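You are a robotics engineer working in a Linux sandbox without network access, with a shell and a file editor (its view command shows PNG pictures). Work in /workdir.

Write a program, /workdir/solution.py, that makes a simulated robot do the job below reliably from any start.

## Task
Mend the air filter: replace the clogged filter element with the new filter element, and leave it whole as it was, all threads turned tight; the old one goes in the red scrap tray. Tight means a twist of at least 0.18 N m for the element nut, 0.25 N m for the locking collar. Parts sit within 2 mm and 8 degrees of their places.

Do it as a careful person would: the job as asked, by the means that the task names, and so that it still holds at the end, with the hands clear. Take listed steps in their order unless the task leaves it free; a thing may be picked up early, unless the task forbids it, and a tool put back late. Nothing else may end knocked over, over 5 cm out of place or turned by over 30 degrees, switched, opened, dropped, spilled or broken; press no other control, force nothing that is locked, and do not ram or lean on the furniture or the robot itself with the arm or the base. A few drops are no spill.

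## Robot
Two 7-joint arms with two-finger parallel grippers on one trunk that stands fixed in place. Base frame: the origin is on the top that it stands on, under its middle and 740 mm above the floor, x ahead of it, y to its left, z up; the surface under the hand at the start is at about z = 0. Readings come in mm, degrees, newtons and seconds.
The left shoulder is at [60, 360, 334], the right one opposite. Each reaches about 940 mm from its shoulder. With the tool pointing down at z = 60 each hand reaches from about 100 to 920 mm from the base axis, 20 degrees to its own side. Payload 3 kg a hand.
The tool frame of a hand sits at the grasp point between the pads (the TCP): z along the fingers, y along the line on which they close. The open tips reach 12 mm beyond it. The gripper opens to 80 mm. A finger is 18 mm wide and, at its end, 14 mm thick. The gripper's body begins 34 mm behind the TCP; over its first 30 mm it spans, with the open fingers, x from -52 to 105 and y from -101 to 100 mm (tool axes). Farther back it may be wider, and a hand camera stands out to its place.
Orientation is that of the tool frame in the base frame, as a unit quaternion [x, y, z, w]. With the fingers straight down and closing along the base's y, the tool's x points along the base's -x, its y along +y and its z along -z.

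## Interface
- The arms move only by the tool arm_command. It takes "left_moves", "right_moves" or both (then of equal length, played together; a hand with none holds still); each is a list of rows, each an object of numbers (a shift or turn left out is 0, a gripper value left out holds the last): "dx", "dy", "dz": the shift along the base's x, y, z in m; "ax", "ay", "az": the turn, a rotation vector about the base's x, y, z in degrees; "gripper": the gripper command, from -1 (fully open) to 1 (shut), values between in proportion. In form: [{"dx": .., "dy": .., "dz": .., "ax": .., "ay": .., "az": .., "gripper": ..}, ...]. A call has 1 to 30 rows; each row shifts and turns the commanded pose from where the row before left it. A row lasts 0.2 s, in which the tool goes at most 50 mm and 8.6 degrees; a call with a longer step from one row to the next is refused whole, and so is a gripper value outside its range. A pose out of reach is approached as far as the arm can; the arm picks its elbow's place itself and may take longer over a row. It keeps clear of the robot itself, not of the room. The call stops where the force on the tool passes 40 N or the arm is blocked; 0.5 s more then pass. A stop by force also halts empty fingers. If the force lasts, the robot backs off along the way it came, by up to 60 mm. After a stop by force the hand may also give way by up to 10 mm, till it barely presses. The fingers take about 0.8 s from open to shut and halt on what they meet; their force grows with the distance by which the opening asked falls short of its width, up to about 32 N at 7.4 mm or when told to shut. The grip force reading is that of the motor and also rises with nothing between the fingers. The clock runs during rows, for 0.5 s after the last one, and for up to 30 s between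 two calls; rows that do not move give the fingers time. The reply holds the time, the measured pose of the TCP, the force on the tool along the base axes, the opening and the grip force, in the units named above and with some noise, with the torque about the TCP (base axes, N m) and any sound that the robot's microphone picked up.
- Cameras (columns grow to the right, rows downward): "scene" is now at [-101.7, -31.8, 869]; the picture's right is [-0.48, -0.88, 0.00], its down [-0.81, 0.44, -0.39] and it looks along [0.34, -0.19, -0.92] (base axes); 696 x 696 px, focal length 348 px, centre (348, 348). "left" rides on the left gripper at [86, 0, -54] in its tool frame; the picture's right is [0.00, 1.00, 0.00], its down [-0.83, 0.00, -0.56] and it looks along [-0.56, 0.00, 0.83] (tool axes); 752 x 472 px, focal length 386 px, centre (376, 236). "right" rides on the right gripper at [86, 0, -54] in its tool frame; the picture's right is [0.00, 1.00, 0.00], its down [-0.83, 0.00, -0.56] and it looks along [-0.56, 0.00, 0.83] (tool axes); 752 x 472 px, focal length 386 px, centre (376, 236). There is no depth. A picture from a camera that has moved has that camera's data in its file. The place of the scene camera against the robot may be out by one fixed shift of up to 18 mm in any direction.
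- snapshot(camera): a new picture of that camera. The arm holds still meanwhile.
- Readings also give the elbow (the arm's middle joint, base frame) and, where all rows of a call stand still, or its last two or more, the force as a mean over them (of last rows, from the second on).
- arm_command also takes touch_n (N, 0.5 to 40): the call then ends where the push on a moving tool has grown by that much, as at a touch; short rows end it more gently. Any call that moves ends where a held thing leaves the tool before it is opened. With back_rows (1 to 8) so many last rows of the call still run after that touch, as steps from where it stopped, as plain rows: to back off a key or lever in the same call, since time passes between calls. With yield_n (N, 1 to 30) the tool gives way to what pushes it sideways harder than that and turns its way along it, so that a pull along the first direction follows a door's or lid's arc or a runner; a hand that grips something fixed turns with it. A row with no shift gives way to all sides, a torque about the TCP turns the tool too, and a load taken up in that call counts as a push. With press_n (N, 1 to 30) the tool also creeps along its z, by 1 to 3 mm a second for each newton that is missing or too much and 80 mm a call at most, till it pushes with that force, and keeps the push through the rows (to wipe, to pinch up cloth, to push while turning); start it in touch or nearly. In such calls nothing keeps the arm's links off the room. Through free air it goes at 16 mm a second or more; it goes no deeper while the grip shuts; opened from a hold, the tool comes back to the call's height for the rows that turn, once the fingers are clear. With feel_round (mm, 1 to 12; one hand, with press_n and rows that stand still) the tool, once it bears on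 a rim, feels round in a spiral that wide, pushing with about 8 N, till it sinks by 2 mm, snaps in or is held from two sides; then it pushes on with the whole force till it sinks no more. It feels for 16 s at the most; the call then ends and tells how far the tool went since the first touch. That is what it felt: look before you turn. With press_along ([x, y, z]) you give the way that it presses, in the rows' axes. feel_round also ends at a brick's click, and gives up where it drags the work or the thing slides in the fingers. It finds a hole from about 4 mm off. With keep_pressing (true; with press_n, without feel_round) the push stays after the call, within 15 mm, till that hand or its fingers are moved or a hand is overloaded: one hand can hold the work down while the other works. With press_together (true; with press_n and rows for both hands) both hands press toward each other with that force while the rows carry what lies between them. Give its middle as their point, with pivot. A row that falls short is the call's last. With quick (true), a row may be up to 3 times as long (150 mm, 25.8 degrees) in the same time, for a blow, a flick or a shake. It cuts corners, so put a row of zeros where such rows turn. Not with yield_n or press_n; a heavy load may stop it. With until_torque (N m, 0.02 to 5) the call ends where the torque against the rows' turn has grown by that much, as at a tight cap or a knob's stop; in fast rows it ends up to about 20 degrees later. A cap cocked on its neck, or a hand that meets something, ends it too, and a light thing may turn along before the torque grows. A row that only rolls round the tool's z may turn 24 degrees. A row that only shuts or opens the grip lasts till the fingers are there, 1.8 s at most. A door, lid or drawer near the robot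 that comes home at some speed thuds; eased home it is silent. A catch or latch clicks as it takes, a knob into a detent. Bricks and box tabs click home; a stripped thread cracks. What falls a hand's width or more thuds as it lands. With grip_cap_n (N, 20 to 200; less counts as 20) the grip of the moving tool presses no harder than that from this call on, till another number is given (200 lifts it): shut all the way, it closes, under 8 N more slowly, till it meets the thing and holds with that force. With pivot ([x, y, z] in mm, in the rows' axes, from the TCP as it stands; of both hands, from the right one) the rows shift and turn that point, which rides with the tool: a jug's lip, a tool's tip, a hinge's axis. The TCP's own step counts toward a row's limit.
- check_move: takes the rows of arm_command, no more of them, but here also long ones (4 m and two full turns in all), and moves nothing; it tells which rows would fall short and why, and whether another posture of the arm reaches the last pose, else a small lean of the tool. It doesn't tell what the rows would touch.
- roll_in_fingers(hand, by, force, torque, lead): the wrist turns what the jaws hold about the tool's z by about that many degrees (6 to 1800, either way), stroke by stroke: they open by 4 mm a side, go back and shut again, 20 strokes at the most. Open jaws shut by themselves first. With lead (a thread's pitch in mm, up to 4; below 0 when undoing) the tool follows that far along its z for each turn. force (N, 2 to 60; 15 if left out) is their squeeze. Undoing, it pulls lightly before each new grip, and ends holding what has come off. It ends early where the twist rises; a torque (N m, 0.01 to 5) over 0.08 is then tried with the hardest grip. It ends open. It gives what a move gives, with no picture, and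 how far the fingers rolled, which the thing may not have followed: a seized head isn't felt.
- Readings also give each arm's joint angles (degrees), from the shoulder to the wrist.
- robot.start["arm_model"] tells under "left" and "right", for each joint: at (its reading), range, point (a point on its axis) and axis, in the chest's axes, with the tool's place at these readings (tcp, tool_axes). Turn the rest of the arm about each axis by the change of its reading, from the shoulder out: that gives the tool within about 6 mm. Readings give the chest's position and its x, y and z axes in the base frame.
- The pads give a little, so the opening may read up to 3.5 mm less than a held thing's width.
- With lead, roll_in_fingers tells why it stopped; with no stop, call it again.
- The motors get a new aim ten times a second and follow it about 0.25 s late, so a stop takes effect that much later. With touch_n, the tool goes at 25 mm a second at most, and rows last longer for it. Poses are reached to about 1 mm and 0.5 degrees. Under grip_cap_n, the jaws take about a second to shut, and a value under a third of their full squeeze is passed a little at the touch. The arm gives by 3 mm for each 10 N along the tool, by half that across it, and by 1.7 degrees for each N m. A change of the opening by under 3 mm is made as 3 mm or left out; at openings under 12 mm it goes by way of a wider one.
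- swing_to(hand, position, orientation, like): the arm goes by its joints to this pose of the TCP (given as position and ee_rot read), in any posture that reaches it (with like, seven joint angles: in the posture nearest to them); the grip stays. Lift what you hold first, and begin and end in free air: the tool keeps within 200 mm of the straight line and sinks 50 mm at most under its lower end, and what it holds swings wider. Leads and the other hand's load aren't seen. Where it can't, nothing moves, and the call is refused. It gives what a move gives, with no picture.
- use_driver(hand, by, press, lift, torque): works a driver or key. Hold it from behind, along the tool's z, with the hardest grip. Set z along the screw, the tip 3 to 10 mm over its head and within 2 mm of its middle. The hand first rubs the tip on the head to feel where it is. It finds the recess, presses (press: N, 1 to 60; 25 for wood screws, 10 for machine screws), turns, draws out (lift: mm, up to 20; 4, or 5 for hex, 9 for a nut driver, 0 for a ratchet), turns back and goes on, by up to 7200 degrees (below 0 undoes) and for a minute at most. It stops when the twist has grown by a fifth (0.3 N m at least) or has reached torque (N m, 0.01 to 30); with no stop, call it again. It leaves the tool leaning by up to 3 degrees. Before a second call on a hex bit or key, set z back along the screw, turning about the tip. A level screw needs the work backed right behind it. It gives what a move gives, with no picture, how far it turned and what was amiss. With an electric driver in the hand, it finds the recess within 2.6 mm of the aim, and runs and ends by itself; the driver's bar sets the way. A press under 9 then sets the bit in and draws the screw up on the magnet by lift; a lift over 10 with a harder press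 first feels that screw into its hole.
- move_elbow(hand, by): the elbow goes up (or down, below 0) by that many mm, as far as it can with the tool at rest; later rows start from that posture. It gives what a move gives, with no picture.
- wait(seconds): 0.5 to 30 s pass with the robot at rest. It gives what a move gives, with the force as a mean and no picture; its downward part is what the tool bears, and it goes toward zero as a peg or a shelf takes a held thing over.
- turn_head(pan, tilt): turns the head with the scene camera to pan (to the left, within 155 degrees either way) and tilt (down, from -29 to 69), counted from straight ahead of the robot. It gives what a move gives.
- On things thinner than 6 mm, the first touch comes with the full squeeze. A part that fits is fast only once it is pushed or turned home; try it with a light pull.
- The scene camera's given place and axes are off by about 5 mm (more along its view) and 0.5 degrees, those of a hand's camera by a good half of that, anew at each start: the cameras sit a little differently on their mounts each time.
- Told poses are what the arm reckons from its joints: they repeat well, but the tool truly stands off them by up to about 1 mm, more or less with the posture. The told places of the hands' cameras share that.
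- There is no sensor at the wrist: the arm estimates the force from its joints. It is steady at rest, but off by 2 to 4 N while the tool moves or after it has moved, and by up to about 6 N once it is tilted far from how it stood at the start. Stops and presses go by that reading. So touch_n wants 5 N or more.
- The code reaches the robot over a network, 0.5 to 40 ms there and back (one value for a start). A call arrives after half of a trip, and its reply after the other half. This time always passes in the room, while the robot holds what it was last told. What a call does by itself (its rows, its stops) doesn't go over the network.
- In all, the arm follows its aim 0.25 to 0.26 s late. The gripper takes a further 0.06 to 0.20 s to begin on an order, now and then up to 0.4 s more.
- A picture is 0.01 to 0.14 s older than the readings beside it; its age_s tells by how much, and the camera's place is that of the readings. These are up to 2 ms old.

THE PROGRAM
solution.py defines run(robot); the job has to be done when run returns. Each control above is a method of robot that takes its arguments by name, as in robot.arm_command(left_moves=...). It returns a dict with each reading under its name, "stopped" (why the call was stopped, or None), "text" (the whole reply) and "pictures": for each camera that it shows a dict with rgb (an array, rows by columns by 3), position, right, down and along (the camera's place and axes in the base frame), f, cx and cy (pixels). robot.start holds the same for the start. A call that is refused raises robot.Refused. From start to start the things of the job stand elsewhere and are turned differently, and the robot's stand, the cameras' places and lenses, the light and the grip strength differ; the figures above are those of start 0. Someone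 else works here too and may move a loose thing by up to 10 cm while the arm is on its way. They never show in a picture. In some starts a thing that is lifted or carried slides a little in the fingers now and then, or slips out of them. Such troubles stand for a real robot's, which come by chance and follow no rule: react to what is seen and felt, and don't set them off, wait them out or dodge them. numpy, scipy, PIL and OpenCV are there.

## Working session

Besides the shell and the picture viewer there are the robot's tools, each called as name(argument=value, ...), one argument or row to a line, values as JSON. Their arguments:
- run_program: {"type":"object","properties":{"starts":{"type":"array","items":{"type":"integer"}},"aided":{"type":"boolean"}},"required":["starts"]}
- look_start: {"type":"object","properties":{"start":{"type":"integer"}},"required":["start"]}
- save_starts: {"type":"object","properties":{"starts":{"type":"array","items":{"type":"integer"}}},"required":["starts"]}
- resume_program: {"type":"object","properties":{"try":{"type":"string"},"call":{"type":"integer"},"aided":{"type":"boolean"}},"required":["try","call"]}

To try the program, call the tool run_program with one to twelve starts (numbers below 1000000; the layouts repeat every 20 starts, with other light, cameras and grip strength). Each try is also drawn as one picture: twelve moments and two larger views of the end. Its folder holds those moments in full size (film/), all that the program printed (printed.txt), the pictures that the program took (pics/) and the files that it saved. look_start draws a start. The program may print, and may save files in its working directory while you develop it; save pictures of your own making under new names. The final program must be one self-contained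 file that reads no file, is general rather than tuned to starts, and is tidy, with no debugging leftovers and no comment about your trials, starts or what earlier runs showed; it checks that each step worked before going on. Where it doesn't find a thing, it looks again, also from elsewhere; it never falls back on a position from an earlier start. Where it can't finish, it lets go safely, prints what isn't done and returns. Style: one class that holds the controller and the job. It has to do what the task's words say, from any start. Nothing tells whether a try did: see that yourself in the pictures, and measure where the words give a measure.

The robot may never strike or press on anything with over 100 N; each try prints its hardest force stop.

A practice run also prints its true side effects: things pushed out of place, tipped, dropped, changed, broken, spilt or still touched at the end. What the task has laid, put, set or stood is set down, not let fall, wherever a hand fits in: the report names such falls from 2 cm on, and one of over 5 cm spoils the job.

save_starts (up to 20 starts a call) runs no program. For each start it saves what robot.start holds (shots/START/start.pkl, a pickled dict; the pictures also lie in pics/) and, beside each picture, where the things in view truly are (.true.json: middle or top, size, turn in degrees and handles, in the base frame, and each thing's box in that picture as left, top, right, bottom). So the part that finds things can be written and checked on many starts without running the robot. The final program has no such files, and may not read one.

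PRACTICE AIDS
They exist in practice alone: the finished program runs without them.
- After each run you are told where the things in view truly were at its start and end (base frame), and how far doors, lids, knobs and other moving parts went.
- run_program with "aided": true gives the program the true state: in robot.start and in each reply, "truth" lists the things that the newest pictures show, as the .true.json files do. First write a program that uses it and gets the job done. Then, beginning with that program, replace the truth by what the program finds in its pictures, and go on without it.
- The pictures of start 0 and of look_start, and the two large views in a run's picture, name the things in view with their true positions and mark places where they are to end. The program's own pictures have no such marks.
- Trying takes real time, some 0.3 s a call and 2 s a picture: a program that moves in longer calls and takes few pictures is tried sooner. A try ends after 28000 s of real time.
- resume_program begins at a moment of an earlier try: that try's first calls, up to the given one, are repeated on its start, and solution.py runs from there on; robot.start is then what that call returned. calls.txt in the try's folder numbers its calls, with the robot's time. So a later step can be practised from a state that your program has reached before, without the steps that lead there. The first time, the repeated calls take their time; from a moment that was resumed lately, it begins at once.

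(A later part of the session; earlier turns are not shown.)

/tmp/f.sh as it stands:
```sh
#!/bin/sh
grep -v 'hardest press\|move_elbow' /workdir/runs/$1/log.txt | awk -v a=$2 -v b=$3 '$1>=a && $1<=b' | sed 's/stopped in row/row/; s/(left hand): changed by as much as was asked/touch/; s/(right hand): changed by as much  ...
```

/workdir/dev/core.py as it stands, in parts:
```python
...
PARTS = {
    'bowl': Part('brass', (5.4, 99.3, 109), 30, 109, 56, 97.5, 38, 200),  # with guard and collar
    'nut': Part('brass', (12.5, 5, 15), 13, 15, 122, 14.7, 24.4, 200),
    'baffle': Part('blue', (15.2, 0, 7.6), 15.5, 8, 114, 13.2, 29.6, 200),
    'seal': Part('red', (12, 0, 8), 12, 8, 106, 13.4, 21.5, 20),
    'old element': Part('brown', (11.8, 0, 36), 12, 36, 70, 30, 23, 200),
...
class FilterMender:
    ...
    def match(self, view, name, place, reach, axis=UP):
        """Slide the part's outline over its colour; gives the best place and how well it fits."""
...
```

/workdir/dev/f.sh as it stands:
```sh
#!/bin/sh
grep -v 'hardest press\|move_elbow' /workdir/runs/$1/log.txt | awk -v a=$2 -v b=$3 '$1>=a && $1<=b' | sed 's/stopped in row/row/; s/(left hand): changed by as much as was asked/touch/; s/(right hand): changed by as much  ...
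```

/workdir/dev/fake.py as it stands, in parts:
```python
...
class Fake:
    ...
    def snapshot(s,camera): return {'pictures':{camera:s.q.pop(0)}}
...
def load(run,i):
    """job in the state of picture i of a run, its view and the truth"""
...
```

run_program(
  starts=[100,101,102,103,104,105,106,107,108,109,116,118],
  aided=true,
)

```text
start 100: the program ran to its end; ended at 840 s after 609 calls; force stops 0; side effects: none; picture: runs/042_start100/film.png
truly, at the start (base frame, mm): new filter element middle [292.0, -195.0, 18.0], turned 57.0 degrees; clear filter bowl middle [280.0, -40.0, 111.0], turned -90.0 degrees; slotted guard middle [280.0, -40.0, 100.0], turned -90.0 degrees; element nut middle [280.0, -40.0, 129.0], turned -90.0 degrees; locking collar middle [280.0, -40.0, 58.0], turned -90.0 degrees; scrap top [184.0, -244.0, 4.0], turned -109.0 degrees; filter leaflet middle [618.0, -143.0, 133.0], turned -92.0 degrees
truly, at the end (base frame, mm): swirl ring middle [280.0, -40.0, 65.0], turned -90.0 degrees; new filter element middle [279.0, -40.0, 88.0], turned 60.0 degrees; clear filter bowl middle [280.0, -40.0, 110.0], turned -90.0 degrees; slotted guard middle [281.0, -40.0, 100.0], turned -88.0 degrees; element nut middle [280.0, -40.0, 129.0], turned 107.0 degrees; locking collar middle [280.0, -40.0, 58.0], turned -66.0 degrees; clogged filter element middle [187.0, -245.0, 22.0], turned 178.0 degrees; scrap top [184.0, -244.0, 4.0], turned -109.0 degrees; red scrap tray middle [184.0, -244.0, 11.0], turned -109.0 degrees; filter leaflet middle [618.0, -143.0, 133.0], turned -92.0 degrees
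The filter is mended.

start 101: the program ran to its end; ended at 1018 s after 753 calls; force stops 0; side effects: none; picture: runs/042_start101/film.png
truly, at the start (base frame, mm): new filter element middle [331.0, -35.0, 18.0], turned -83.0 degrees; clear filter bowl middle [230.0, 10.0, 111.0], turned -90.0 degrees; slotted guard middle [230.0, 10.0, 100.0], turned -90.0 degrees; element nut middle [230.0, 10.0, 129.0], turned -90.0 degrees; locking collar middle [230.0, 10.0, 58.0], turned -90.0 degrees; scrap top [225.0, -220.0, 4.0], turned -90.0 degrees; filter leaflet middle [492.0, -107.0, 133.0], turned -89.0 degrees
truly, at the end (base frame, mm): swirl ring middle [230.0, 9.0, 65.0], turned -89.0 degrees; new filter element middle [230.0, 10.0, 88.0], turned -16.0 degrees; baffle disc middle [230.0, 10.0, 118.0], turned -161.0 degrees; clear filter bowl middle [230.0, 11.0, 110.0], turned -89.0 degrees; slotted guard middle [230.0, 10.0, 100.0], turned -89.0 degrees; element nut middle [230.0, 10.0, 129.0], turned 45.0 degrees; locking collar middle [230.0, 10.0, 58.0], turned -101.0 degrees; clogged filter element middle [226.0, -222.0, 22.0], turned -114.0 degrees; scrap top [225.0, -220.0, 4.0], turned -90.0 degrees; filter leaflet middle [492.0, -107.0, 133.0], turned -89.0 degrees; red scrap tray middle [225.0, -220.0, 11.0], turned -90.0 degrees
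The filter is mended.

start 102: the program ran to its end; ended at 1163 s after 1004 calls; force stops 0; side effects: none; picture: runs/042_start102/film.png
truly, at the start (base frame, mm): new filter element middle [9.0, -104.0, 18.0], turned 151.0 degrees; clear filter bowl middle [180.0, 60.0, 111.0], turned -90.0 degrees; slotted guard middle [180.0, 60.0, 100.0], turned -90.0 degrees; element nut middle [180.0, 60.0, 129.0], turned -90.0 degrees; locking collar middle [180.0, 60.0, 58.0], turned -90.0 degrees; scrap top [167.0, -113.0, 4.0], turned 69.0 degrees; filter leaflet middle [391.0, 114.0, 133.0], turned -85.0 degrees
truly, at the end (base frame, mm): swirl ring middle [180.0, 60.0, 65.0], turned -90.0 degrees; new filter element middle [181.0, 60.0, 88.0], turned -137.0 degrees; baffle disc middle [180.0, 60.0, 118.0], turned -136.0 degrees; clear filter bowl middle [180.0, 60.0, 110.0], turned -85.0 degrees; slotted guard middle [180.0, 61.0, 100.0], turned -89.0 degrees; element nut middle [180.0, 60.0, 129.0], turned 133.0 degrees; locking collar middle [180.0, 60.0, 58.0], turned -87.0 degrees; clogged filter element middle [169.0, -110.0, 22.0], turned -84.0 degrees; scrap top [167.0, -113.0, 4.0], turned 69.0 degrees; filter leaflet middle [391.0, 114.0, 133.0], turned -85.0 degrees; red scrap tray middle [167.0, -113.0, 11.0], turned 69.0 degrees
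Trying again: the left hand did not get through.
The filter is mended.

start 103: the program ran to its end; ended at 1118 s after 913 calls; force stops 0; side effects: none; picture: runs/042_start103/film.png
truly, at the start (base frame, mm): new filter element middle [316.0, -78.0, 18.0], turned 120.0 degrees; clear filter bowl middle [280.0, 10.0, 111.0], turned -90.0 degrees; slotted guard middle [280.0, 10.0, 100.0], turned -90.0 degrees; element nut middle [280.0, 10.0, 129.0], turned -90.0 degrees; locking collar middle [280.0, 10.0, 58.0], turned -90.0 degrees; scrap top [173.0, -102.0, 4.0], turned -84.0 degrees; filter leaflet middle [478.0, 29.0, 133.0], turned -91.0 degrees
truly, at the end (base frame, mm): swirl ring middle [280.0, 10.0, 65.0], turned -90.0 degrees; new filter element middle [280.0, 9.0, 88.0], turned 122.0 degrees; baffle disc middle [280.0, 10.0, 118.0], turned -90.0 degrees; clear filter bowl middle [280.0, 10.0, 110.0], turned -91.0 degrees; slotted guard middle [280.0, 10.0, 100.0], turned -90.0 degrees; element nut middle [280.0, 10.0, 129.0], turned 52.0 degrees; locking collar middle [280.0, 10.0, 58.0], turned -81.0 degrees; clogged filter element middle [174.0, -102.0, 22.0], turned -33.0 degrees; scrap top [173.0, -102.0, 4.0], turned -83.0 degrees; filter leaflet middle [478.0, 29.0, 133.0], turned -91.0 degrees; red scrap tray middle [173.0, -102.0, 11.0], turned -83.0 degrees
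The filter is mended.

start 104: the program ran to its end; ended at 959 s after 713 calls; force stops 0; side effects: none; picture: runs/042_start104/film.png
truly, at the start (base frame, mm): new filter element middle [228.0, -130.0, 18.0], turned -81.0 degrees; clear filter bowl middle [280.0, 60.0, 111.0], turned -90.0 degrees; slotted guard middle [280.0, 60.0, 100.0], turned -90.0 degrees; element nut middle [280.0, 60.0, 129.0], turned -90.0 degrees; locking collar middle [280.0, 60.0, 58.0], turned -90.0 degrees; scrap top [326.0, -110.0, 4.0], turned -9.0 degrees; filter leaflet middle [559.0, -35.0, 133.0], turned -104.0 degrees; ribbed grip middle [398.0, 445.0, 54.0], turned -90.0 degrees; red scrap tray middle [326.0, -110.0, 11.0], turned -9.0 degrees
truly, at the end (base frame, mm): new filter element middle [280.0, 59.0, 88.0], turned -123.0 degrees; clear filter bowl middle [280.0, 60.0, 111.0], turned -89.0 degrees; slotted guard middle [280.0, 60.0, 100.0], turned -90.0 degrees; element nut middle [280.0, 60.0, 129.0], turned 54.0 degrees; locking collar middle [280.0, 60.0, 58.0], turned -41.0 degrees; clogged filter element middle [325.0, -113.0, 22.0], turned -68.0 degrees; scrap top [326.0, -110.0, 4.0], turned -9.0 degrees; red scrap tray middle [326.0, -110.0, 11.0], turned -9.0 degrees; filter leaflet middle [559.0, -35.0, 133.0], turned -104.0 degrees
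Trying again: the left hand did not get through.
The filter is mended.

start 105: the program ran to its end; ended at 1034 s after 788 calls; force stops 0; side effects: none; picture: runs/042_start105/film.png
truly, at the start (base frame, mm): new filter element middle [192.0, 12.0, 18.0], turned 13.0 degrees; clear filter bowl middle [280.0, 60.0, 111.0], turned -90.0 degrees; slotted guard middle [280.0, 60.0, 100.0], turned -90.0 degrees; element nut middle [280.0, 60.0, 129.0], turned -90.0 degrees; locking collar middle [280.0, 60.0, 58.0], turned -90.0 degrees; scrap top [256.0, -153.0, 4.0], turned 81.0 degrees; filter leaflet middle [525.0, -33.0, 133.0], turned -93.0 degrees
truly, at the end (base frame, mm): swirl ring middle [280.0, 59.0, 65.0], turned -90.0 degrees; new filter element middle [280.0, 59.0, 88.0], turned -62.0 degrees; baffle disc middle [280.0, 60.0, 118.0], turned 165.0 degrees; clear filter bowl middle [280.0, 59.0, 111.0], turned -89.0 degrees; slotted guard middle [280.0, 60.0, 100.0], turned -90.0 degrees; element nut middle [280.0, 60.0, 129.0], turned 56.0 degrees; locking collar middle [280.0, 60.0, 58.0], turned -100.0 degrees; clogged filter element middle [256.0, -153.0, 22.0], turned -106.0 degrees; scrap top [256.0, -153.0, 4.0], turned 81.0 degrees; filter leaflet middle [525.0, -33.0, 133.0], turned -93.0 degrees; red scrap tray middle [256.0, -153.0, 11.0], turned 81.0 degrees
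The filter is mended.

start 106: the program ran to its end; ended at 1149 s after 947 calls; force stops 0; side effects: none; picture: runs/042_start106/film.png
truly, at the start (base frame, mm): new filter element middle [279.0, -126.0, 18.0], turned -151.0 degrees; clear filter bowl middle [230.0, 10.0, 111.0], turned -90.0 degrees; slotted guard middle [230.0, 10.0, 100.0], turned -90.0 degrees; element nut middle [230.0, 10.0, 129.0], turned -90.0 degrees; locking collar middle [230.0, 10.0, 58.0], turned -90.0 degrees; scrap top [132.0, -18.0, 4.0], turned -175.0 degrees; filter leaflet middle [533.0, 13.0, 133.0], turned -82.0 degrees; ribbed grip middle [348.0, 395.0, 54.0], turned -90.0 degrees
truly, at the end (base frame, mm): swirl ring middle [230.0, 10.0, 65.0], turned -90.0 degrees; new filter element middle [230.0, 10.0, 88.0], turned -162.0 degrees; baffle disc middle [230.0, 9.0, 118.0], turned 60.0 degrees; clear filter bowl middle [230.0, 10.0, 110.0], turned -90.0 degrees; slotted guard middle [230.0, 10.0, 100.0], turned -87.0 degrees; element nut middle [230.0, 10.0, 129.0], turned 81.0 degrees; locking collar middle [230.0, 10.0, 58.0], turned -98.0 degrees; clogged filter element middle [131.0, -20.0, 22.0], turned -89.0 degrees; scrap top [132.0, -18.0, 4.0], turned -175.0 degrees; red scrap tray middle [132.0, -18.0, 11.0], turned -175.0 degrees; filter leaflet middle [533.0, 13.0, 133.0], turned -82.0 degrees
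Trying again: the old element is not where it was set down.
Trying again: the old element is not where it was.
Trying again: the old element is not where it was.
Trying again: the old element is not where it was.
Trying again: the old element is not where it was.
The filter is mended.

start 107: the program ran to its end; ended at 1001 s after 753 calls; force stops 0; side effects: none; picture: runs/042_start107/film.png
truly, at the start (base frame, mm): new filter element middle [352.0, 51.0, 18.0], turned -12.0 degrees; clear filter bowl middle [280.0, 60.0, 111.0], turned -90.0 degrees; slotted guard middle [280.0, 60.0, 100.0], turned -90.0 degrees; element nut middle [280.0, 60.0, 129.0], turned -90.0 degrees; locking collar middle [280.0, 60.0, 58.0], turned -90.0 degrees; scrap top [169.0, -92.0, 4.0], turned 70.0 degrees; filter leaflet middle [554.0, -50.0, 133.0], turned -91.0 degrees; ribbed grip middle [398.0, 445.0, 54.0], turned -90.0 degrees; fleece disc middle [322.0, 445.0, 30.0], turned -90.0 degrees
truly, at the end (base frame, mm): swirl ring middle [280.0, 60.0, 65.0], turned -94.0 degrees; new filter element middle [281.0, 60.0, 88.0], turned 5.0 degrees; baffle disc middle [280.0, 60.0, 118.0], turned -104.0 degrees; clear filter bowl middle [280.0, 61.0, 110.0], turned -90.0 degrees; slotted guard middle [280.0, 60.0, 100.0], turned -90.0 degrees; element nut middle [280.0, 60.0, 129.0], turned 81.0 degrees; locking collar middle [280.0, 60.0, 58.0], turned -98.0 degrees; clogged filter element middle [169.0, -93.0, 22.0], turned -128.0 degrees; scrap top [169.0, -92.0, 4.0], turned 70.0 degrees; red scrap tray middle [169.0, -92.0, 11.0], turned 70.0 degrees; filter leaflet middle [554.0, -50.0, 133.0], turned -91.0 degrees
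The filter is mended.

start 108: the program ran to its end; ended at 1178 s after 966 calls; force stops 0; side effects: none; picture: runs/042_start108/film.png
truly, at the start (base frame, mm): new filter element middle [329.0, -103.0, 18.0], turned -87.0 degrees; clear filter bowl middle [280.0, 60.0, 111.0], turned -90.0 degrees; slotted guard middle [280.0, 60.0, 100.0], turned -90.0 degrees; element nut middle [280.0, 60.0, 129.0], turned -90.0 degrees; locking collar middle [280.0, 60.0, 58.0], turned -90.0 degrees; scrap top [148.0, -83.0, 4.0], turned 74.0 degrees; filter leaflet middle [529.0, 166.0, 133.0], turned -72.0 degrees
truly, at the end (base frame, mm): swirl ring middle [280.0, 60.0, 65.0], turned -90.0 degrees; new filter element middle [280.0, 60.0, 88.0], turned -95.0 degrees; baffle disc middle [280.0, 60.0, 118.0], turned 31.0 degrees; clear filter bowl middle [280.0, 60.0, 110.0], turned -90.0 degrees; slotted guard middle [280.0, 60.0, 100.0], turned -90.0 degrees; element nut middle [280.0, 60.0, 129.0], turned 33.0 degrees; locking collar middle [280.0, 60.0, 58.0], turned -89.0 degrees; clogged filter element middle [150.0, -86.0, 22.0], turned -85.0 degrees; scrap top [148.0, -83.0, 4.0], turned 74.0 degrees; filter leaflet middle [529.0, 166.0, 133.0], turned -72.0 degrees; red scrap tray middle [148.0, -83.0, 11.0], turned 74.0 degrees
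Trying again: the nut is not where it was set down.
The filter is mended.

start 109: the program ran to its end; ended at 1272 s after 1002 calls; force stops 0; side effects: none; picture: runs/042_start109/film.png
truly, at the start (base frame, mm): new filter element middle [403.0, -134.0, 18.0], turned -13.0 degrees; clear filter bowl middle [280.0, 10.0, 111.0], turned -90.0 degrees; slotted guard middle [280.0, 10.0, 100.0], turned -90.0 degrees; element nut middle [280.0, 10.0, 129.0], turned -90.0 degrees; locking collar middle [280.0, 10.0, 58.0], turned -90.0 degrees; scrap top [275.0, -220.0, 4.0], turned -90.0 degrees; filter leaflet middle [562.0, 86.0, 133.0], turned -95.0 degrees
truly, at the end (base frame, mm): new filter element middle [280.0, 11.0, 88.0], turned -61.0 degrees; element seal middle [280.0, 10.0, 110.0], turned -176.0 degrees; clear filter bowl middle [280.0, 10.0, 110.0], turned -91.0 degrees; slotted guard middle [280.0, 10.0, 100.0], turned -99.0 degrees; element nut middle [280.0, 10.0, 129.0], turned -60.0 degrees; locking collar middle [280.0, 10.0, 58.0], turned -95.0 degrees; clogged filter element middle [276.0, -216.0, 22.0], turned -72.0 degrees; scrap top [275.0, -220.0, 4.0], turned -90.0 degrees; filter leaflet middle [562.0, 86.0, 133.0], turned -95.0 degrees; red scrap tray middle [275.0, -220.0, 11.0], turned -90.0 degrees
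Trying again: the fingers did not close on the seal.
Trying again: the nut did not take its thread.
Trying again: the left hand did not get through.
Trying again: the left hand did not get through.
The filter is mended.

start 116: the program ran to its end; ended at 1007 s after 764 calls; force stops 0; side effects: none; picture: runs/042_start116/film.png
truly, at the start (base frame, mm): new filter element middle [378.0, 17.0, 18.0], turned 26.0 degrees; clear filter bowl middle [280.0, 60.0, 111.0], turned -90.0 degrees; slotted guard middle [280.0, 60.0, 100.0], turned -90.0 degrees; element nut middle [280.0, 60.0, 129.0], turned -90.0 degrees; locking collar middle [280.0, 60.0, 58.0], turned -90.0 degrees; scrap top [295.0, -144.0, 4.0], turned 45.0 degrees; filter leaflet middle [574.0, 113.0, 133.0], turned -101.0 degrees; ribbed grip middle [398.0, 445.0, 54.0], turned -90.0 degrees
truly, at the end (base frame, mm): swirl ring middle [280.0, 60.0, 65.0], turned -90.0 degrees; new filter element middle [279.0, 60.0, 88.0], turned 79.0 degrees; baffle disc middle [279.0, 60.0, 118.0], turned -105.0 degrees; clear filter bowl middle [281.0, 60.0, 111.0], turned -89.0 degrees; slotted guard middle [280.0, 60.0, 100.0], turned -86.0 degrees; element nut middle [280.0, 60.0, 129.0], turned 90.0 degrees; locking collar middle [280.0, 60.0, 58.0], turned -79.0 degrees; clogged filter element middle [295.0, -145.0, 22.0], turned -101.0 degrees; scrap top [295.0, -144.0, 4.0], turned 45.0 degrees; red scrap tray middle [295.0, -144.0, 11.0], turned 45.0 degrees; filter leaflet middle [574.0, 113.0, 133.0], turned -101.0 degrees
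The filter is mended.

start 118: the program ran to its end; ended at 869 s after 618 calls; force stops 0; side effects: none; picture: runs/042_start118/film.png
truly, at the start (base frame, mm): new filter element middle [320.0, -123.0, 18.0], turned 165.0 degrees; clear filter bowl middle [280.0, -40.0, 111.0], turned -90.0 degrees; slotted guard middle [280.0, -40.0, 100.0], turned -90.0 degrees; element nut middle [280.0, -40.0, 129.0], turned -90.0 degrees; locking collar middle [280.0, -40.0, 58.0], turned -90.0 degrees; scrap top [186.0, -128.0, 4.0], turned -165.0 degrees; filter leaflet middle [607.0, -79.0, 133.0], turned -96.0 degrees; ribbed grip middle [398.0, 345.0, 54.0], turned -90.0 degrees
truly, at the end (base frame, mm): swirl ring middle [280.0, -40.0, 65.0], turned -90.0 degrees; new filter element middle [280.0, -40.0, 88.0], turned -137.0 degrees; clear filter bowl middle [280.0, -40.0, 111.0], turned -88.0 degrees; slotted guard middle [280.0, -40.0, 100.0], turned -80.0 degrees; element nut middle [280.0, -40.0, 129.0], turned 86.0 degrees; locking collar middle [280.0, -40.0, 58.0], turned -60.0 degrees; clogged filter element middle [189.0, -129.0, 22.0], turned -163.0 degrees; scrap top [186.0, -128.0, 4.0], turned -165.0 degrees; red scrap tray middle [186.0, -128.0, 11.0], turned -165.0 degrees; filter leaflet middle [607.0, -79.0, 133.0], turned -96.0 degrees
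The filter is mended.
```

```bash
cd /workdir && grep -c leant runs/042_*/log.txt; for r in 100 101 102 103 104 105 106 107 108 109 116 118; do echo "== $r"; grep '!! \(FAIL\|MOVED\)' runs/042_start$r/log.txt | cut -c1-170 | head -14; grep END runs/042_start$r/log.txt | grep -o "'\(seal\|baffle\)': ([^)]*)"; done
```

```text
runs/042_start100/log.txt:0
runs/042_start101/log.txt:0
runs/042_start102/log.txt:0
runs/042_start103/log.txt:0
runs/042_start104/log.txt:0
runs/042_start105/log.txt:0
runs/042_start106/log.txt:0
runs/042_start107/log.txt:0
runs/042_start108/log.txt:0
runs/042_start109/log.txt:0
runs/042_start116/log.txt:0
runs/042_start118/log.txt:0
== 100
'baffle': ([280.0, -40.0, 118.0], 179.0, 0)
'seal': ([280.0, -40.0, 110.0], 16.0, 0)
== 101
'baffle': ([230.0, 10.0, 118.0], -161.0, 0)
'seal': ([229.0, 10.0, 110.0], 35.0, 0)
== 102
 330  342.2    !! FAIL in take : the left hand did not get through
'baffle': ([180.0, 60.0, 118.0], -136.0, 0)
'seal': ([180.0, 61.0, 110.0], -89.0, 0)
== 103
'baffle': ([280.0, 10.0, 118.0], -90.0, 0)
'seal': ([280.0, 10.0, 110.0], 117.0, 0)
== 104
 501  700.3    !! FAIL in approach : the left hand did not get through
'baffle': ([280.0, 60.0, 118.0], 14.0, 0)
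'seal': ([279.0, 60.0, 110.0], -135.0, 0)
== 105
'baffle': ([280.0, 60.0, 118.0], 165.0, 0)
'seal': ([280.0, 61.0, 110.0], 46.0, 0)
== 106
 393  511.6    !! FAIL in approach : the old element is not where it was
 431  542.7    !! FAIL in approach : the old element is not where it was
 471  578.8    !! FAIL in approach : the old element is not where it was
 520  606.9    !! FAIL in approach : the old element is not where it was
'baffle': ([230.0, 9.0, 118.0], 60.0, 0)
'seal': ([230.0, 10.0, 110.0], -72.0, 0)
== 107
'baffle': ([280.0, 60.0, 118.0], -104.0, 0)
'seal': ([280.0, 60.0, 110.0], 27.0, 0)
== 108
'baffle': ([280.0, 60.0, 118.0], 31.0, 0)
'seal': ([280.0, 60.0, 110.0], -121.0, 0)
== 109
 388  502.1    !! MOVED seal [179.0, 56.0, 4.0] -> [184.0, 58.0, 4.0] tilt 0 yaw -87.0 -87.0
 390  502.9    !! MOVED seal [185.0, 59.0, 4.0] -> [256.0, 96.0, 4.0] tilt 0 yaw -87.0 -85.0
 393  507.4    !! FAIL in take : the fingers did not close on the seal
 565  719.7    !! FAIL in fit : the nut did not take its thread
 614  769.5    !! FAIL in fit : the left hand did not get through
 799 1026.2    !! FAIL in take : the left hand did not get through
'baffle': ([280.0, 10.0, 118.0], 59.0, 0)
'seal': ([280.0, 10.0, 110.0], -176.0, 0)
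== 116
'baffle': ([279.0, 60.0, 118.0], -105.0, 0)
'seal': ([280.0, 60.0, 110.0], -118.0, 0)
== 118
'baffle': ([280.0, -39.0, 118.0], -165.0, 0)
'seal': ([279.0, -40.0, 110.0], -11.0, 0)
```

```bash
cd /workdir && sh dev/f.sh 042_start106 340 570 200; echo; sh dev/f.sh 042_start102 315 345; echo; sh dev/f.sh 042_start104 480 530
```

```text
 340 456.2 look p017 [ 141.6 -26.2 175. -214.7 0. 0. ] tray [0.8 0.1]
 342 457.8 held old element [-1.2 -0.1 11.7 0. ] tcp [128.9 -17.8 55.7] w 23.9
 343 460.9 {'touch_n': 6} p [129.6 -17.8 33.4] F [-0.2, 0.7, 1.8] Tz 0.15 w 23.6 row 13 touch
 346 463.2 look p018 [ 129.6 -17.8 67.4 -214.9 -0.1 -0. ] tray [-1.6 1.6]
 346 463.2 >> empty_hand left
 347 464.8 wait {'seconds': 1.0} p [129.3 -17.5 67.1] F [0.8, -0.9, -1.1] Tz 0.08 w 42.8 
 350 469.2 >> search old element left
 356 477.3 look p019 [ 78.5 -17.1 310. 0. 0. 0. ] tray [ 1.1 -1.8]; nut [ 2.9 -3.2]; baffle [ 0.5 -3.4]; seal [ 5. -3.5]; new element [ 4.5 -3.6]
 371 488.8 inspect old element [ 82.7 -19.5 18. ] p022 None true [129.0, -17.0, 22.0] 0
 384 506.8 inspect old element [135.6 -18.5 18. ] p026 (array([129.4, -17.3, 22.6]), [0.0, 0.0, 1.0]) true [129.0, -17.0, 22.0] 0
 386 506.8 plan left [ 129.4 -17.3 30. -214.6 0. 0. ]
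 390 509.9 look p027 [ 171.3 -46.2 165. -214.6 0. 0. ] tray [1.1 0.7]; baffle [ 3.4 -2.9]; old element [-0.6 1.4]
 393 511.6 look p028 [ 129.4 -17.3 64. -214.6 0. 0. ] tray [-0.6 1.9]
 393 511.6 !! FAIL in approach : the old element is not where it was
 393 511.6 >> empty_hand left
 394 513.2 wait {'seconds': 1.0} p [129.5 -16.9 64.8] F [0.6, -0.9, 1.0] Tz 0.09 w 44.6 
 397 517.8 >> search old element left
 403 525.4 look p029 [ 78.4 -15.6 310. 0. 0. 0. ] tray [ 0.6 -1.7]; nut [ 1.8 -3.3]; baffle [ 1.3 -3.9]; seal [ 2.9 -3.6]; new element [ 3.5 -3.6]
 415 536.5 inspect old element [133.3 -18.4 18. ] p033 (array([130. , -17.5, 22.3]), [0.0, 0.0, 1.0]) true [129.0, -17.0, 22.0] 0
 424 536.5 plan left [ 130. -17.5 30. -169.5 0. 14. ]
 428 540.9 look p034 [ 207.1 -3.2 165. -169.5 0. 14. ] tray [0.7 0.5]; nut [ 4.8 -0.2]; baffle [ 2.3 -1.6]; old element [-3.8 -0.6]; new element [ 3.8 -1.5]
 431 542.7 look p035 [ 130. -17.5 64. -169.5 0. 14. ] tray [-0.7 -1.2]; baffle [ 4.2 -5.1]
 431 542.7 !! FAIL in approach : the old element is not where it was
 431 542.7 >> empty_hand left
 432 544.3 wait {'seconds': 1.0} p [130. -19. 63.] F [-0.5, -0.5, 0.8] Tz 0.19 w 44.6 
 435 549.4 >> search old element left
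 441 556.0 look p036 [ 75.2 -17.6 310. 0. 0. 0. ] tray [ 0.9 -1.7]; nut [ 2.3 -3.2]; baffle [ 0.4 -3.1]; seal [ 6.1 -3.7]; new element [ 3.9 -3.8]
 453 567.3 inspect old element [133.4 -18.2 18. ] p040 (array([129.3, -17.7, 22.4]), [0.0, 0.0, 1.0]) true [129.0, -17.0, 22.0] 0
 463 567.3 plan left [129.3 -17.7 30. 25.4 0. 14. ]
 468 576.8 look p041 [ 58.4 -51.3 165. 25.4 0. 14. ] tray [ 3.2 -0. ]; baffle [ 3.8 -4.3]; old element [5.6 0.7]; new element [ 8.2 -4.4]
 471 578.8 look p042 [128.8 -16.5 61.2 25.2 0.3 14.2] tray [-1.8 5.2]; baffle [ 4.2 -6.4]
 471 578.8 !! FAIL in approach : the old element is not where it was
 471 578.8 >> empty_hand left
 472 580.5 wait {'seconds': 1.0} p [128.7 -16.5 61.5] F [0.0, -0.7, 0.5] Tz 0.04 w 44.6 
 475 585.1 >> search old element left
 481 588.3 look p043 [ 84.6 -16.3 310. 0. 0. 0. ] tray [ 0.6 -1.6]; nut [ 2. -2.6]; baffle [ 0.9 -3.4]; seal [ 6.1 -2.9]; new element [ 3.2 -3.2]
 493 599.6 inspect old element [132.7 -18.1 18. ] p047 (array([129.2, -17.6, 22.8]), [0.0, 0.0, 1.0]) true [129.0, -17.0, 22.0] 0
 512 599.6 plan left [ 129.2 -17.6 30. -214.6 0. 0. ]
 517 604.5 look p048 [ 171. -46.4 165. -214.6 0. 0. ] tray [0.7 0.8]; baffle [ 3.4 -2.9]; old element [-1.3 1.8]
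 520 606.9 look p049 [ 129.2 -17.6 64. -214.6 0. 0. ] tray [-1.5 1.6]
 520 606.9 !! FAIL in approach : the old element is not where it was
 520 606.9 >> empty_hand left
 521 608.5 wait {'seconds': 1.0} p [128. -18. 63.3] F [-0.2, 0.0, 1.3] Tz 0.07 w 44.6 
 524 613.2 >> search old element left
 530 621.6 look p050 [ 77.7 -15.2 310. 0. 0. 0. ] tray [ 0.7 -2.3]; nut [ 2.1 -3.5]; baffle [ 2. -4.6]; seal [ 4.5 -4. ]; new element [ 3.6 -3.8]
 542 632.5 inspect old element [133.5 -18.7 18. ] p054 (array([129.3, -18.1, 23.3]), [0.0, 0.0, 1.0]) true [129.0, -17.0, 22.0] 0
 561 632.5 plan left [ 129.3 -18.1 30. -124.6 0. 0. ]
 565 638.1 look p055 [ 158.2 23.7 165. -124.6 0. 0. ] tray [-0. -0.6]; nut [4.5 0.1]; baffle [ 2.2 -4.4]; old element [-0.4 -2.7]; new element [ 4.3 -2.3]
 568 639.8 look p056 [ 129.3 -18.1 64. -124.6 0. 0. ] tray [-0.4 -2.7]; baffle [ 3.6 -2.6]; old element [ 1.4 -0.7]
 570 641.3 >> take old element [ 130.4 -17.7 30. -124.6 0. 0. ] left

 315 318.1 done {'collar': ([180.0, 60.0, 63.0], -62.0, 0)}
 319 324.1 plan left [180.3 60.3 153.5 -53.1 0. 0. ]
 323 329.2 >> take bowl [180.3 60.3 153.5 -53.1 0. 0. ] left
 326 335.1 held bowl [-0.1 -0.6 42.4 0. ] tcp [180.4 60.4 156.4] w 37.4
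 329 341.0 !! SLID bowl [-0.1 0.3 57. 0. ] tcp [180.6 60. 168. ] w 9.6
 329 341.0 {} p [180.6 60. 168. ] F [0.9, -1.1, 4.2] Tz 0.04 w 9.6 row 5 (left hand): the held thing left the tool
 330 342.2 {'touch_n': 15} p [180.4 60. 172.5] F [-0.5, 0.2, 0.1] Tz 0.18 w 9.2 row 4 touch
 330 342.2 !! FAIL in take : the left hand did not get through
 330 342.2 >> empty_hand left
 331 343.8 wait {'seconds': 1.0} p [181.3 60. 171.9] F [-0.3, 0.3, 0.2] Tz 0.12 w 9.2 
 338 350.4 look p014 [ 180.3 60.3 215. -113.1 0. 0. ] tray [0.5 1.3]; new element [-2.7 -0.6]
 340 350.4 plan left [ 180.3 60.3 153.5 -113.1 0. 0. ]
 343 352.9 >> take bowl [ 180.3 60.3 153.5 -113.1 0. 0. ] left

 481 686.7 {'until_torque': 0.28} p [279.1 59.8 136.9] F [-0.1, 1.1, -0.8] Tz -0.22 w 24.1 row 3 (left hand): the torque grew by the amount asked
 481 686.7 stroke nut 3.0 False undone 6 F [-0.1, 1.1, -0.8] yaw 54.0 z 129.0 
 489 693.9 {'until_torque': 0.28} p [279.4 59.9 136.7] F [-1.1, 2.9, 4.4] Tz -0.04 w 24.1 row 3 (left hand): the torque grew by the amount asked
 489 693.9 stroke nut 4.0 False undone 2 F [-1.1, 2.9, 4.4] yaw 54.0 z 129.0 
 491 695.7 >> bring bowl filter left
 493 695.7 plan left [334.9 208.2 97.5 -28.9 0. 0. ]
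 497 698.6 look p031 [334.9 208.2 165. -28.9 0. 0. ] bowl [-0.7 0.4]
 500 699.5 look p032 [334.9 208.2 137. -28.9 0. 0. ] bowl [-0.2 0.1]
 501 700.3 !! FAIL in approach : the left hand did not get through
 501 700.3 >> empty_hand left
 502 701.8 wait {'seconds': 1.0} p [334.8 208.3 137.2] F [2.6, 2.1, -0.3] Tz 0.21 w 60.3 
 505 705.5 >> search bowl left
 511 708.6 look p033 [289.8 200.1 310. 0. 0. 0. ] tray [-0.5 4.5]; bowl [-1.2 0.3]
 523 719.6 inspect bowl [338.7 200.2 104.1] p037 (array([339.4, 200.4, 103.9]), [0.0, 0.0, 1.0]) true [340.0, 200.0, 55.0] 0
 525 719.6 plan left [ 339.4 200.4 97.5 -149.7 0. 0. ]
 529 723.0 look p038 [ 383.3 226. 165. -149.7 0. 0. ] bowl [-2. -0.4]; old element [ -5.9 -16.7]
```

```bash
cd /workdir && sh dev/f.sh 042_start109 380 395 200; echo ...; sh dev/f.sh 042_start109 545 620 200; echo ...; sh dev/f.sh 042_start109 785 830 200; echo; grep -n 'search' runs/042_start108/log.txt | head
```

```text
 380 497.9 done {'new element': ([280.0, 10.0, 88.0], -60.0, 0)}
 380 497.9 >> bring seal filter left
 382 497.9 plan left [179.8 55.5 13.4 -23.5 0. 0. ]
 386 500.6 look p022 [156.4 65.6 165. -23.5 0. 0. ] tray [1.5 1.8]; bowl [0.9 1.4]; baffle [ 0.5 -0.3]; seal [ 0.2 -0.1]; old element [ 8.3 -9.9]
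 388 502.1 !! MOVED seal [179.0, 56.0, 4.0] -> [184.0, 58.0, 4.0] tilt 0 yaw -87.0 -87.0
 389 502.1 look p023 [179.8 55.5 36. -23.5 0. 0. ] baffle [ 1.9 -2.8]; seal [-1.8 -1.3]
 390 502.9 !! MOVED seal [185.0, 59.0, 4.0] -> [256.0, 96.0, 4.0] tilt 0 yaw -87.0 -85.0
 391 503.6 >> take seal [183.2 57.7 13.4 -23.5 0. 0. ] left
 393 507.4 !! FAIL in take : the fingers did not close on the seal
 393 507.4 >> empty_hand left
 394 509.0 wait {'seconds': 1.0} p [183.2 58.1 13.3] F [2.0, 0.8, -1.6] Tz 0.18 w 0.9 
...
 548 691.7 look p049 [ 331.7 -148.8 165. -241.9 0. 0. ] tray [-0.3 -1.5]; nut [ 0.7 -0.7]; old element [-1.5 -1.1]
 551 693.4 look p050 [ 307.8 -103.9 43. -241.9 0. 0. ] nut [ 0.9 -0.1]
 554 695.7 >> take nut [ 308.9 -104.1 14.7 -241.9 0. 0. ] left
 557 699.4 held nut [-1.3 -0. 7.5 1. ] tcp [ 309.6 -104.1 34.5] w 24.1
 563 710.9 !! SLID nut [0.8 0.4 8.1 6. ] tcp [280.9 9.8 143.1] w 24.1
 563 710.9 {'touch_n': 7} p [280.9 9.8 143.1] F [0.7, -0.1, 0.0] Tz 0.09 w 24.1 row 6 touch
 565 719.7 !! FAIL in fit : the nut did not take its thread
 565 719.7 >> empty_hand left
 566 721.2 wait {'seconds': 1.0} p [280.3 9.2 145.8] F [1.0, -0.2, -1.3] Tz -0.1 w 24.1 
 572 725.2 look p051 [ 263.6 -112.4 159.7 -246.7 0. 0. ] 
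 575 730.0 {'touch_n': 6} p [ 260.8 -104.2 15.8] F [1.2, -1.1, -0.1] Tz 0.02 w 24.1 row 13 touch
 576 730.9 !! SLID nut [0.2 0.5 7.7 0. ] tcp [ 260.4 -103.6 15.7] w 44.1
 579 735.7 >> search nut left
 586 745.1 look p052 [ 210. -104. 310. 0. 0. 0.] tray [ 0.9 -0.7]; nut [ 0.4 -0.4]; old element [ 4. -2.4]
 598 755.7 inspect nut [ 260.4 -104.4 10. ] p056 (array([ 261.1, -104.6, 9.7]), [0.0, 0.0, 1.0]) true [260.0, -104.0, 8.0] 0
 600 755.7 plan left [ 261.1 -104.6 14.7 -246.6 0. 0. ]
 604 758.6 look p057 [ 281.3 -151.3 165. -246.6 0. 0. ] tray [-0.1 3.9]; nut [ 0.7 -1.4]
 607 760.4 look p058 [ 261.1 -104.6 43. -246.6 0. 0. ] nut [ 1.3 -1.1]
 609 761.9 >> take nut [ 261.3 -105.1 14.7 -246.6 0. 0. ] left
 612 765.7 held nut [-0.9 0.2 7.5 0. ] tcp [ 261.6 -104.7 34.5] w 24.1
 614 769.5 !! SLID nut [ -6.8 1.6 151.6 0. ] tcp [269.9 -57.3 159.6] w 0.0
 614 769.5 {} p [269.9 -57.3 159.6] F [1.2, -1.7, 0.0] Tz -0.06 w 0.0 row 17 (left hand): the held thing left the tool heard: thud
 614 769.5 !! FAIL in fit : the left hand did not get through
 614 769.5 >> empty_hand left
 615 771.0 wait {'seconds': 1.0} p [269.9 -57.4 159.7] F [1.3, -1.0, -0.4] Tz -0.02 w 0.0 
 618 774.7 >> search nut left
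...
 785 1016.6 >> bring bowl filter left
 787 1016.6 plan left [404.6 106.8 97.5 -36.3 0. 0. ]
 791 1019.4 look p073 [363.6 136.9 165. -36.3 0. 0. ] bowl [ 0.5 -0.8]
 794 1020.6 look p074 [404.6 106.8 137. -36.3 0. 0. ] bowl [ 0.5 -0.7]
 796 1022.1 >> take bowl [403.5 104.3 97.5 -36.3 0. 0. ] left
 799 1026.2 held bowl [-2.2 -0.2 62.8 0. ] tcp [403.4 104.3 117.8] w 9.1
 799 1026.2 {} p [403.4 104.3 117.8] F [2.2, 0.5, -3.0] Tz -0.15 w 9.1 row 2 (left hand): the held thing left the tool
 799 1026.2 !! FAIL in take : the left hand did not get through
 799 1026.2 >> empty_hand left
 800 1027.8 wait {'seconds': 1.0} p [403.5 104.4 117.8] F [2.5, 0.8, -2.7] Tz -0.13 w 9.1 
 803 1031.8 >> search bowl left
 809 1035.2 look p075 [353.5 104.3 310. 0. 0. 0. ] bowl [-0.5 0.5]
 821 1045.8 inspect bowl [404.9 103.3 104.2] p079 (array([405.3, 103.1, 103.6]), [0.0, 0.0, 1.0]) true [405.0, 103.0, 55.0] 0
 823 1045.8 plan left [ 405.3 103.1 97.5 -156.6 0. 0. ]
 827 1049.1 look p080 [ 452. 123.3 165. -156.6 0. 0. ] bowl [0.1 0.3]
 830 1050.3 look p081 [ 405.3 103.1 137. -156.6 0. 0. ] bowl [0.4 0.5]; old element [ -6.1 -15.8]

34: 417  512.7 >> search nut left
```

```bash
cd /workdir && cat dev/fake.py; python - <<'EOF'
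import cv2, numpy as np
a=[cv2.imread('runs/042_start106/p%03d.png'%i) for i in (18,28,35,56)]
cv2.imwrite('/tmp/v.png',np.vstack([np.hstack(a[:2]),np.hstack(a[2:])]))
EOF
sh dev/f.sh 042_start106 568 600; sh dev/f.sh 042_start108 405 450
```

```text
import sys,pickle,numpy as np,cv2,glob
sys.path.insert(0,'/workdir/dev')
import core
from core import *
np.set_printoptions(precision=1, suppress=True, linewidth=220)
class Fake:
    Refused=ValueError
    def __init__(s): s.start=pickle.load(open('/workdir/shots/0/start.pkl','rb')); s.q=[]
    def snapshot(s,camera): return {'pictures':{camera:s.q.pop(0)}}
def job():
    j=FilterMender(Fake()); j.go=lambda *a,**k:None; j.reachable=lambda *a:True; j.grip=lambda *a,**k:80; j.use=lambda h:None
    return j
def load(run,i):
    """job in the state of picture i of a run, its view and the truth"""
    p,T,state=pickle.load(open(f'{run}/p{i:03d}.pkl','rb')); p['rgb']=cv2.imread(f'{run}/p{i:03d}.png')[...,::-1]
    j=job(); vars(j).update(state)
    try: j.free,j.fixtures,j.leaflet=pickle.load(open(f'{run}/bench.pkl','rb'))
    except OSError: pass
    j.robot.q=[p]*9
    return j,T,p
 568 639.8 look p056 [ 129.3 -18.1 64. -124.6 0. 0. ] tray [-0.4 -2.7]; baffle [ 3.6 -2.6]; old element [ 1.4 -0.7]
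 570 641.3 >> take old element [ 130.4 -17.7 30. -124.6 0. 0. ] left
 573 645.3 held old element [-0.5 -0.7 7.8 0. ] tcp [130.9 -18. 49.8] w 23.6
 579 650.3 look p057 [117.2 -27.6 175. 25.6 0. 0. ] tray [ 1. -1.1]; nut [ 3.8 -3.5]; baffle [ 1.3 -4.7]; seal [ 6.8 -3.6]; new element [ 5. -4.2]
 582 655.6 !! SLID old element [0.1 1. 7.5 0. ] tcp [131.5 -20.9 29.5] w 23.6
 582 655.6 {'touch_n': 6} p [131.5 -20.9 29.5] F [1.0, -0.4, 1.1] Tz 0.04 w 23.6 row 14 touch
 585 657.6 look p058 [131.5 -20.9 63.5 25.8 0.1 -0.1] tray [3.7 0.7]; baffle [ 2.3 -5.9]; old element [ 1.9 -1.3]; new element [ 8. -6.]
 585 657.6 done {'old element': ([131.0, -20.0, 22.0], -89.0, 0)}
 585 657.6 >> bring new element filter left
 587 657.6 plan left [ 287. -132. 30. -80.2 0. 0. ]
 591 662.9 look p059 [278.4 -81.9 165. -80.2 0. 0. ] nut [1.9 2.3]; baffle [-1.2 1.2]; seal [3.1 2.1]; new element [0.8 1.1]
 594 664.5 look p060 [ 287. -132. 64. -80.2 0. 0. ] nut [2.9 2.5]; baffle [-3.1 0.2]; new element [0.6 0.2]
 598 667.6 >> take new element [ 279.6 -125.8 30. -80.2 0. 0. ] left
 407 499.5 look p011 [ 375.9 -16.3 159.7 -244.7 0. 0. ] new element [ 0.1 -0.3]
 410 504.2 {'touch_n': 6} p [372.8 -7.9 14.3] F [2.0, -1.8, -0.2] Tz -0.13 w 25.0 row 13 touch
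 413 506.1 look p012 [ 372.8 -7.9 42.6 -244.8 0. 0. ] 
 413 506.1 >> empty_hand left
 414 507.7 wait {'seconds': 1.0} p [372.3 -8. 42.6] F [0.9, -1.7, -0.4] Tz -0.14 w 43.9 
 417 512.7 >> search nut left
 423 521.0 look p013 [322. -8. 310. 0. 0. 0.] nut [ 0.2 -0.8]; new element [ 0.4 -0.5]
 435 531.8 inspect nut [372.2 -8.8 10. ] p017 (array([372.7, -8.5, 9.4]), [0.0, 0.0, 1.0]) true [372.0, -8.0, 8.0] 0
 435 531.8 done {'nut': ([372.0, -8.0, 8.0], -114.0, 0)}
 435 531.8 >> bring baffle bench left
 437 531.8 plan left [ 280.2 59.7 127.2 -158.7 0. 0. ]
 440 536.7 >> take baffle [ 280.2 59.7 127.2 -158.7 0. 0. ] left
 447 546.3 look p018 [412.8 19.5 158.2 32. 0. 0. ] nut [ 0.6 -0.4]
 449 548.0 held baffle [0.1 0. 7.2 1. ] tcp [419.1 23. 33.2] w 29.1
 450 551.1 {'touch_n': 6} p [419.2 22.9 12.6] F [-0.1, -1.7, 0.8] Tz 0.0 w 29.1 row 13 touch
```

View /tmp/v.png

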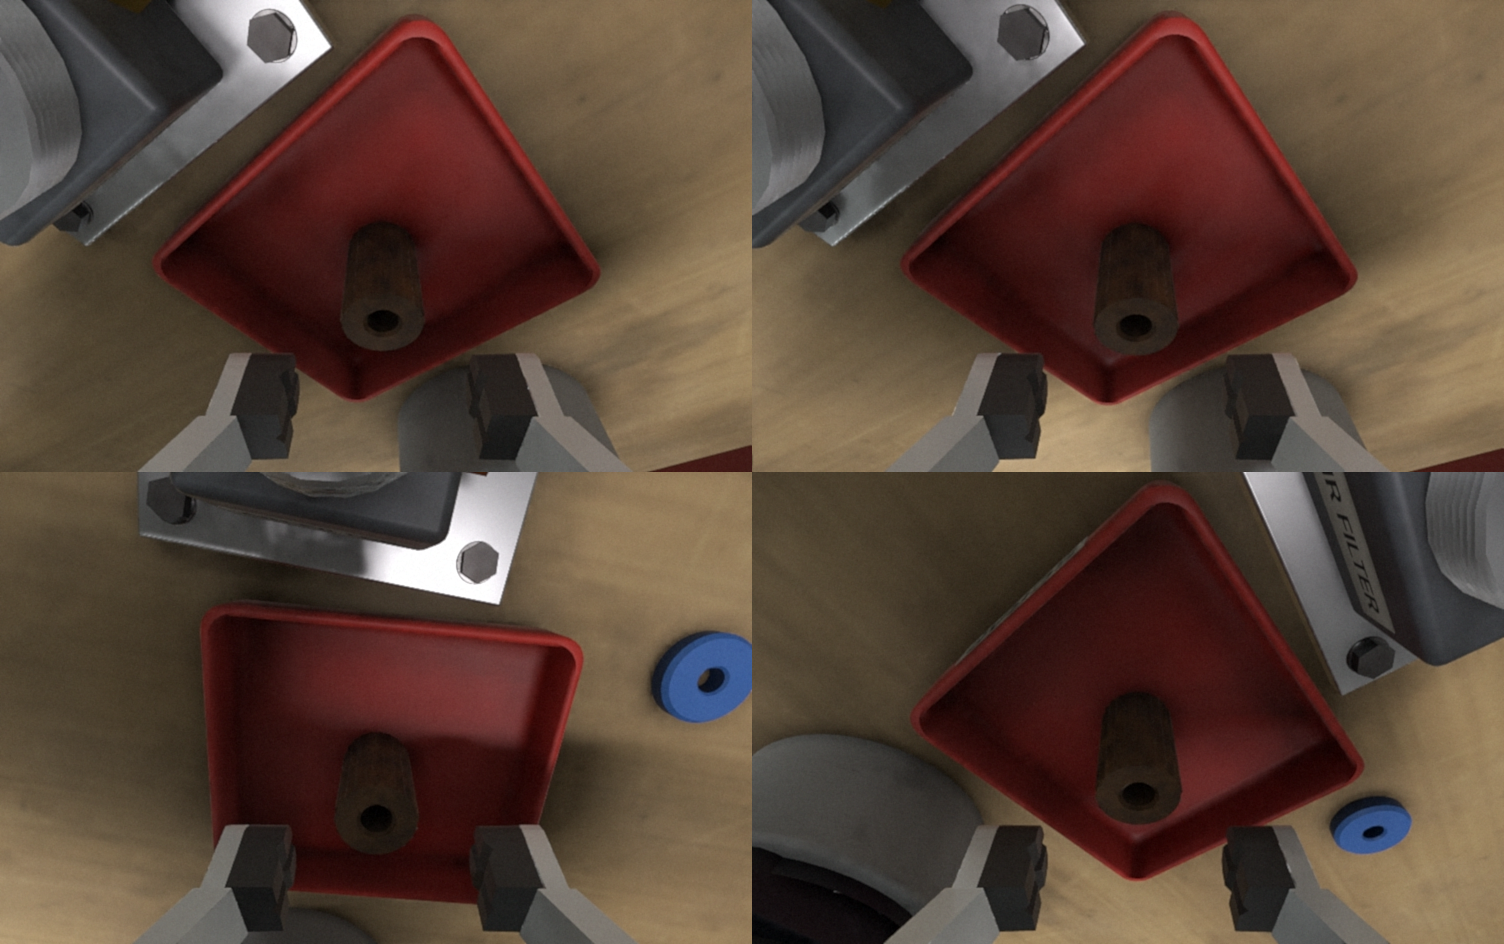

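```bash
cd /workdir && cat > /tmp/t.py <<'EOF'
import sys; sys.path.insert(0,'/workdir/dev')
from fake import *
rows=[]
for run,i,name in [('runs/042_start106',18,'old element'),('runs/042_start106',35,'old element'),('runs/042_start106',56,'old element'),('runs/042_start108',12,'nut')]:
    j,T,p=load(run,i); v=j.snapshot()
    t=np.array(T[name]['centre']); t[2]-=PARTS[name].height/2
    print(run,i,j.match(v,name,t,6),t)
    rows.append(np.hstack([p['rgb'][...,::-1],cv2.cvtColor((v.charts[PARTS[name].colour]*255).astype(np.uint8),cv2.COLOR_GRAY2BGR),cv2.cvtColor((v.charts['red']*255).astype(np.uint8),cv2.COLOR_GRAY2BGR)]))
cv2.imwrite('/tmp/v.png',cv2.resize(np.vstack(rows),None,fx=0.7,fy=0.7))
EOF
python /tmp/t.py
```

```text
runs/042_start106 18 (array([135.2, -21.4,   4. ]), 0.3951956629753113) [129. -17.   4.]
runs/042_start106 35 (array([129.8, -18.3,   4. ]), 0.4501698315143585) [129. -17.   4.]
runs/042_start106 56 (array([130.4, -17. ,   4. ]), 0.5336806178092957) [129. -17.   4.]
runs/042_start108 12 (array([373.5, -10.2,   0.5]), 0.3901948630809784) [372.   -8.    0.5]
```

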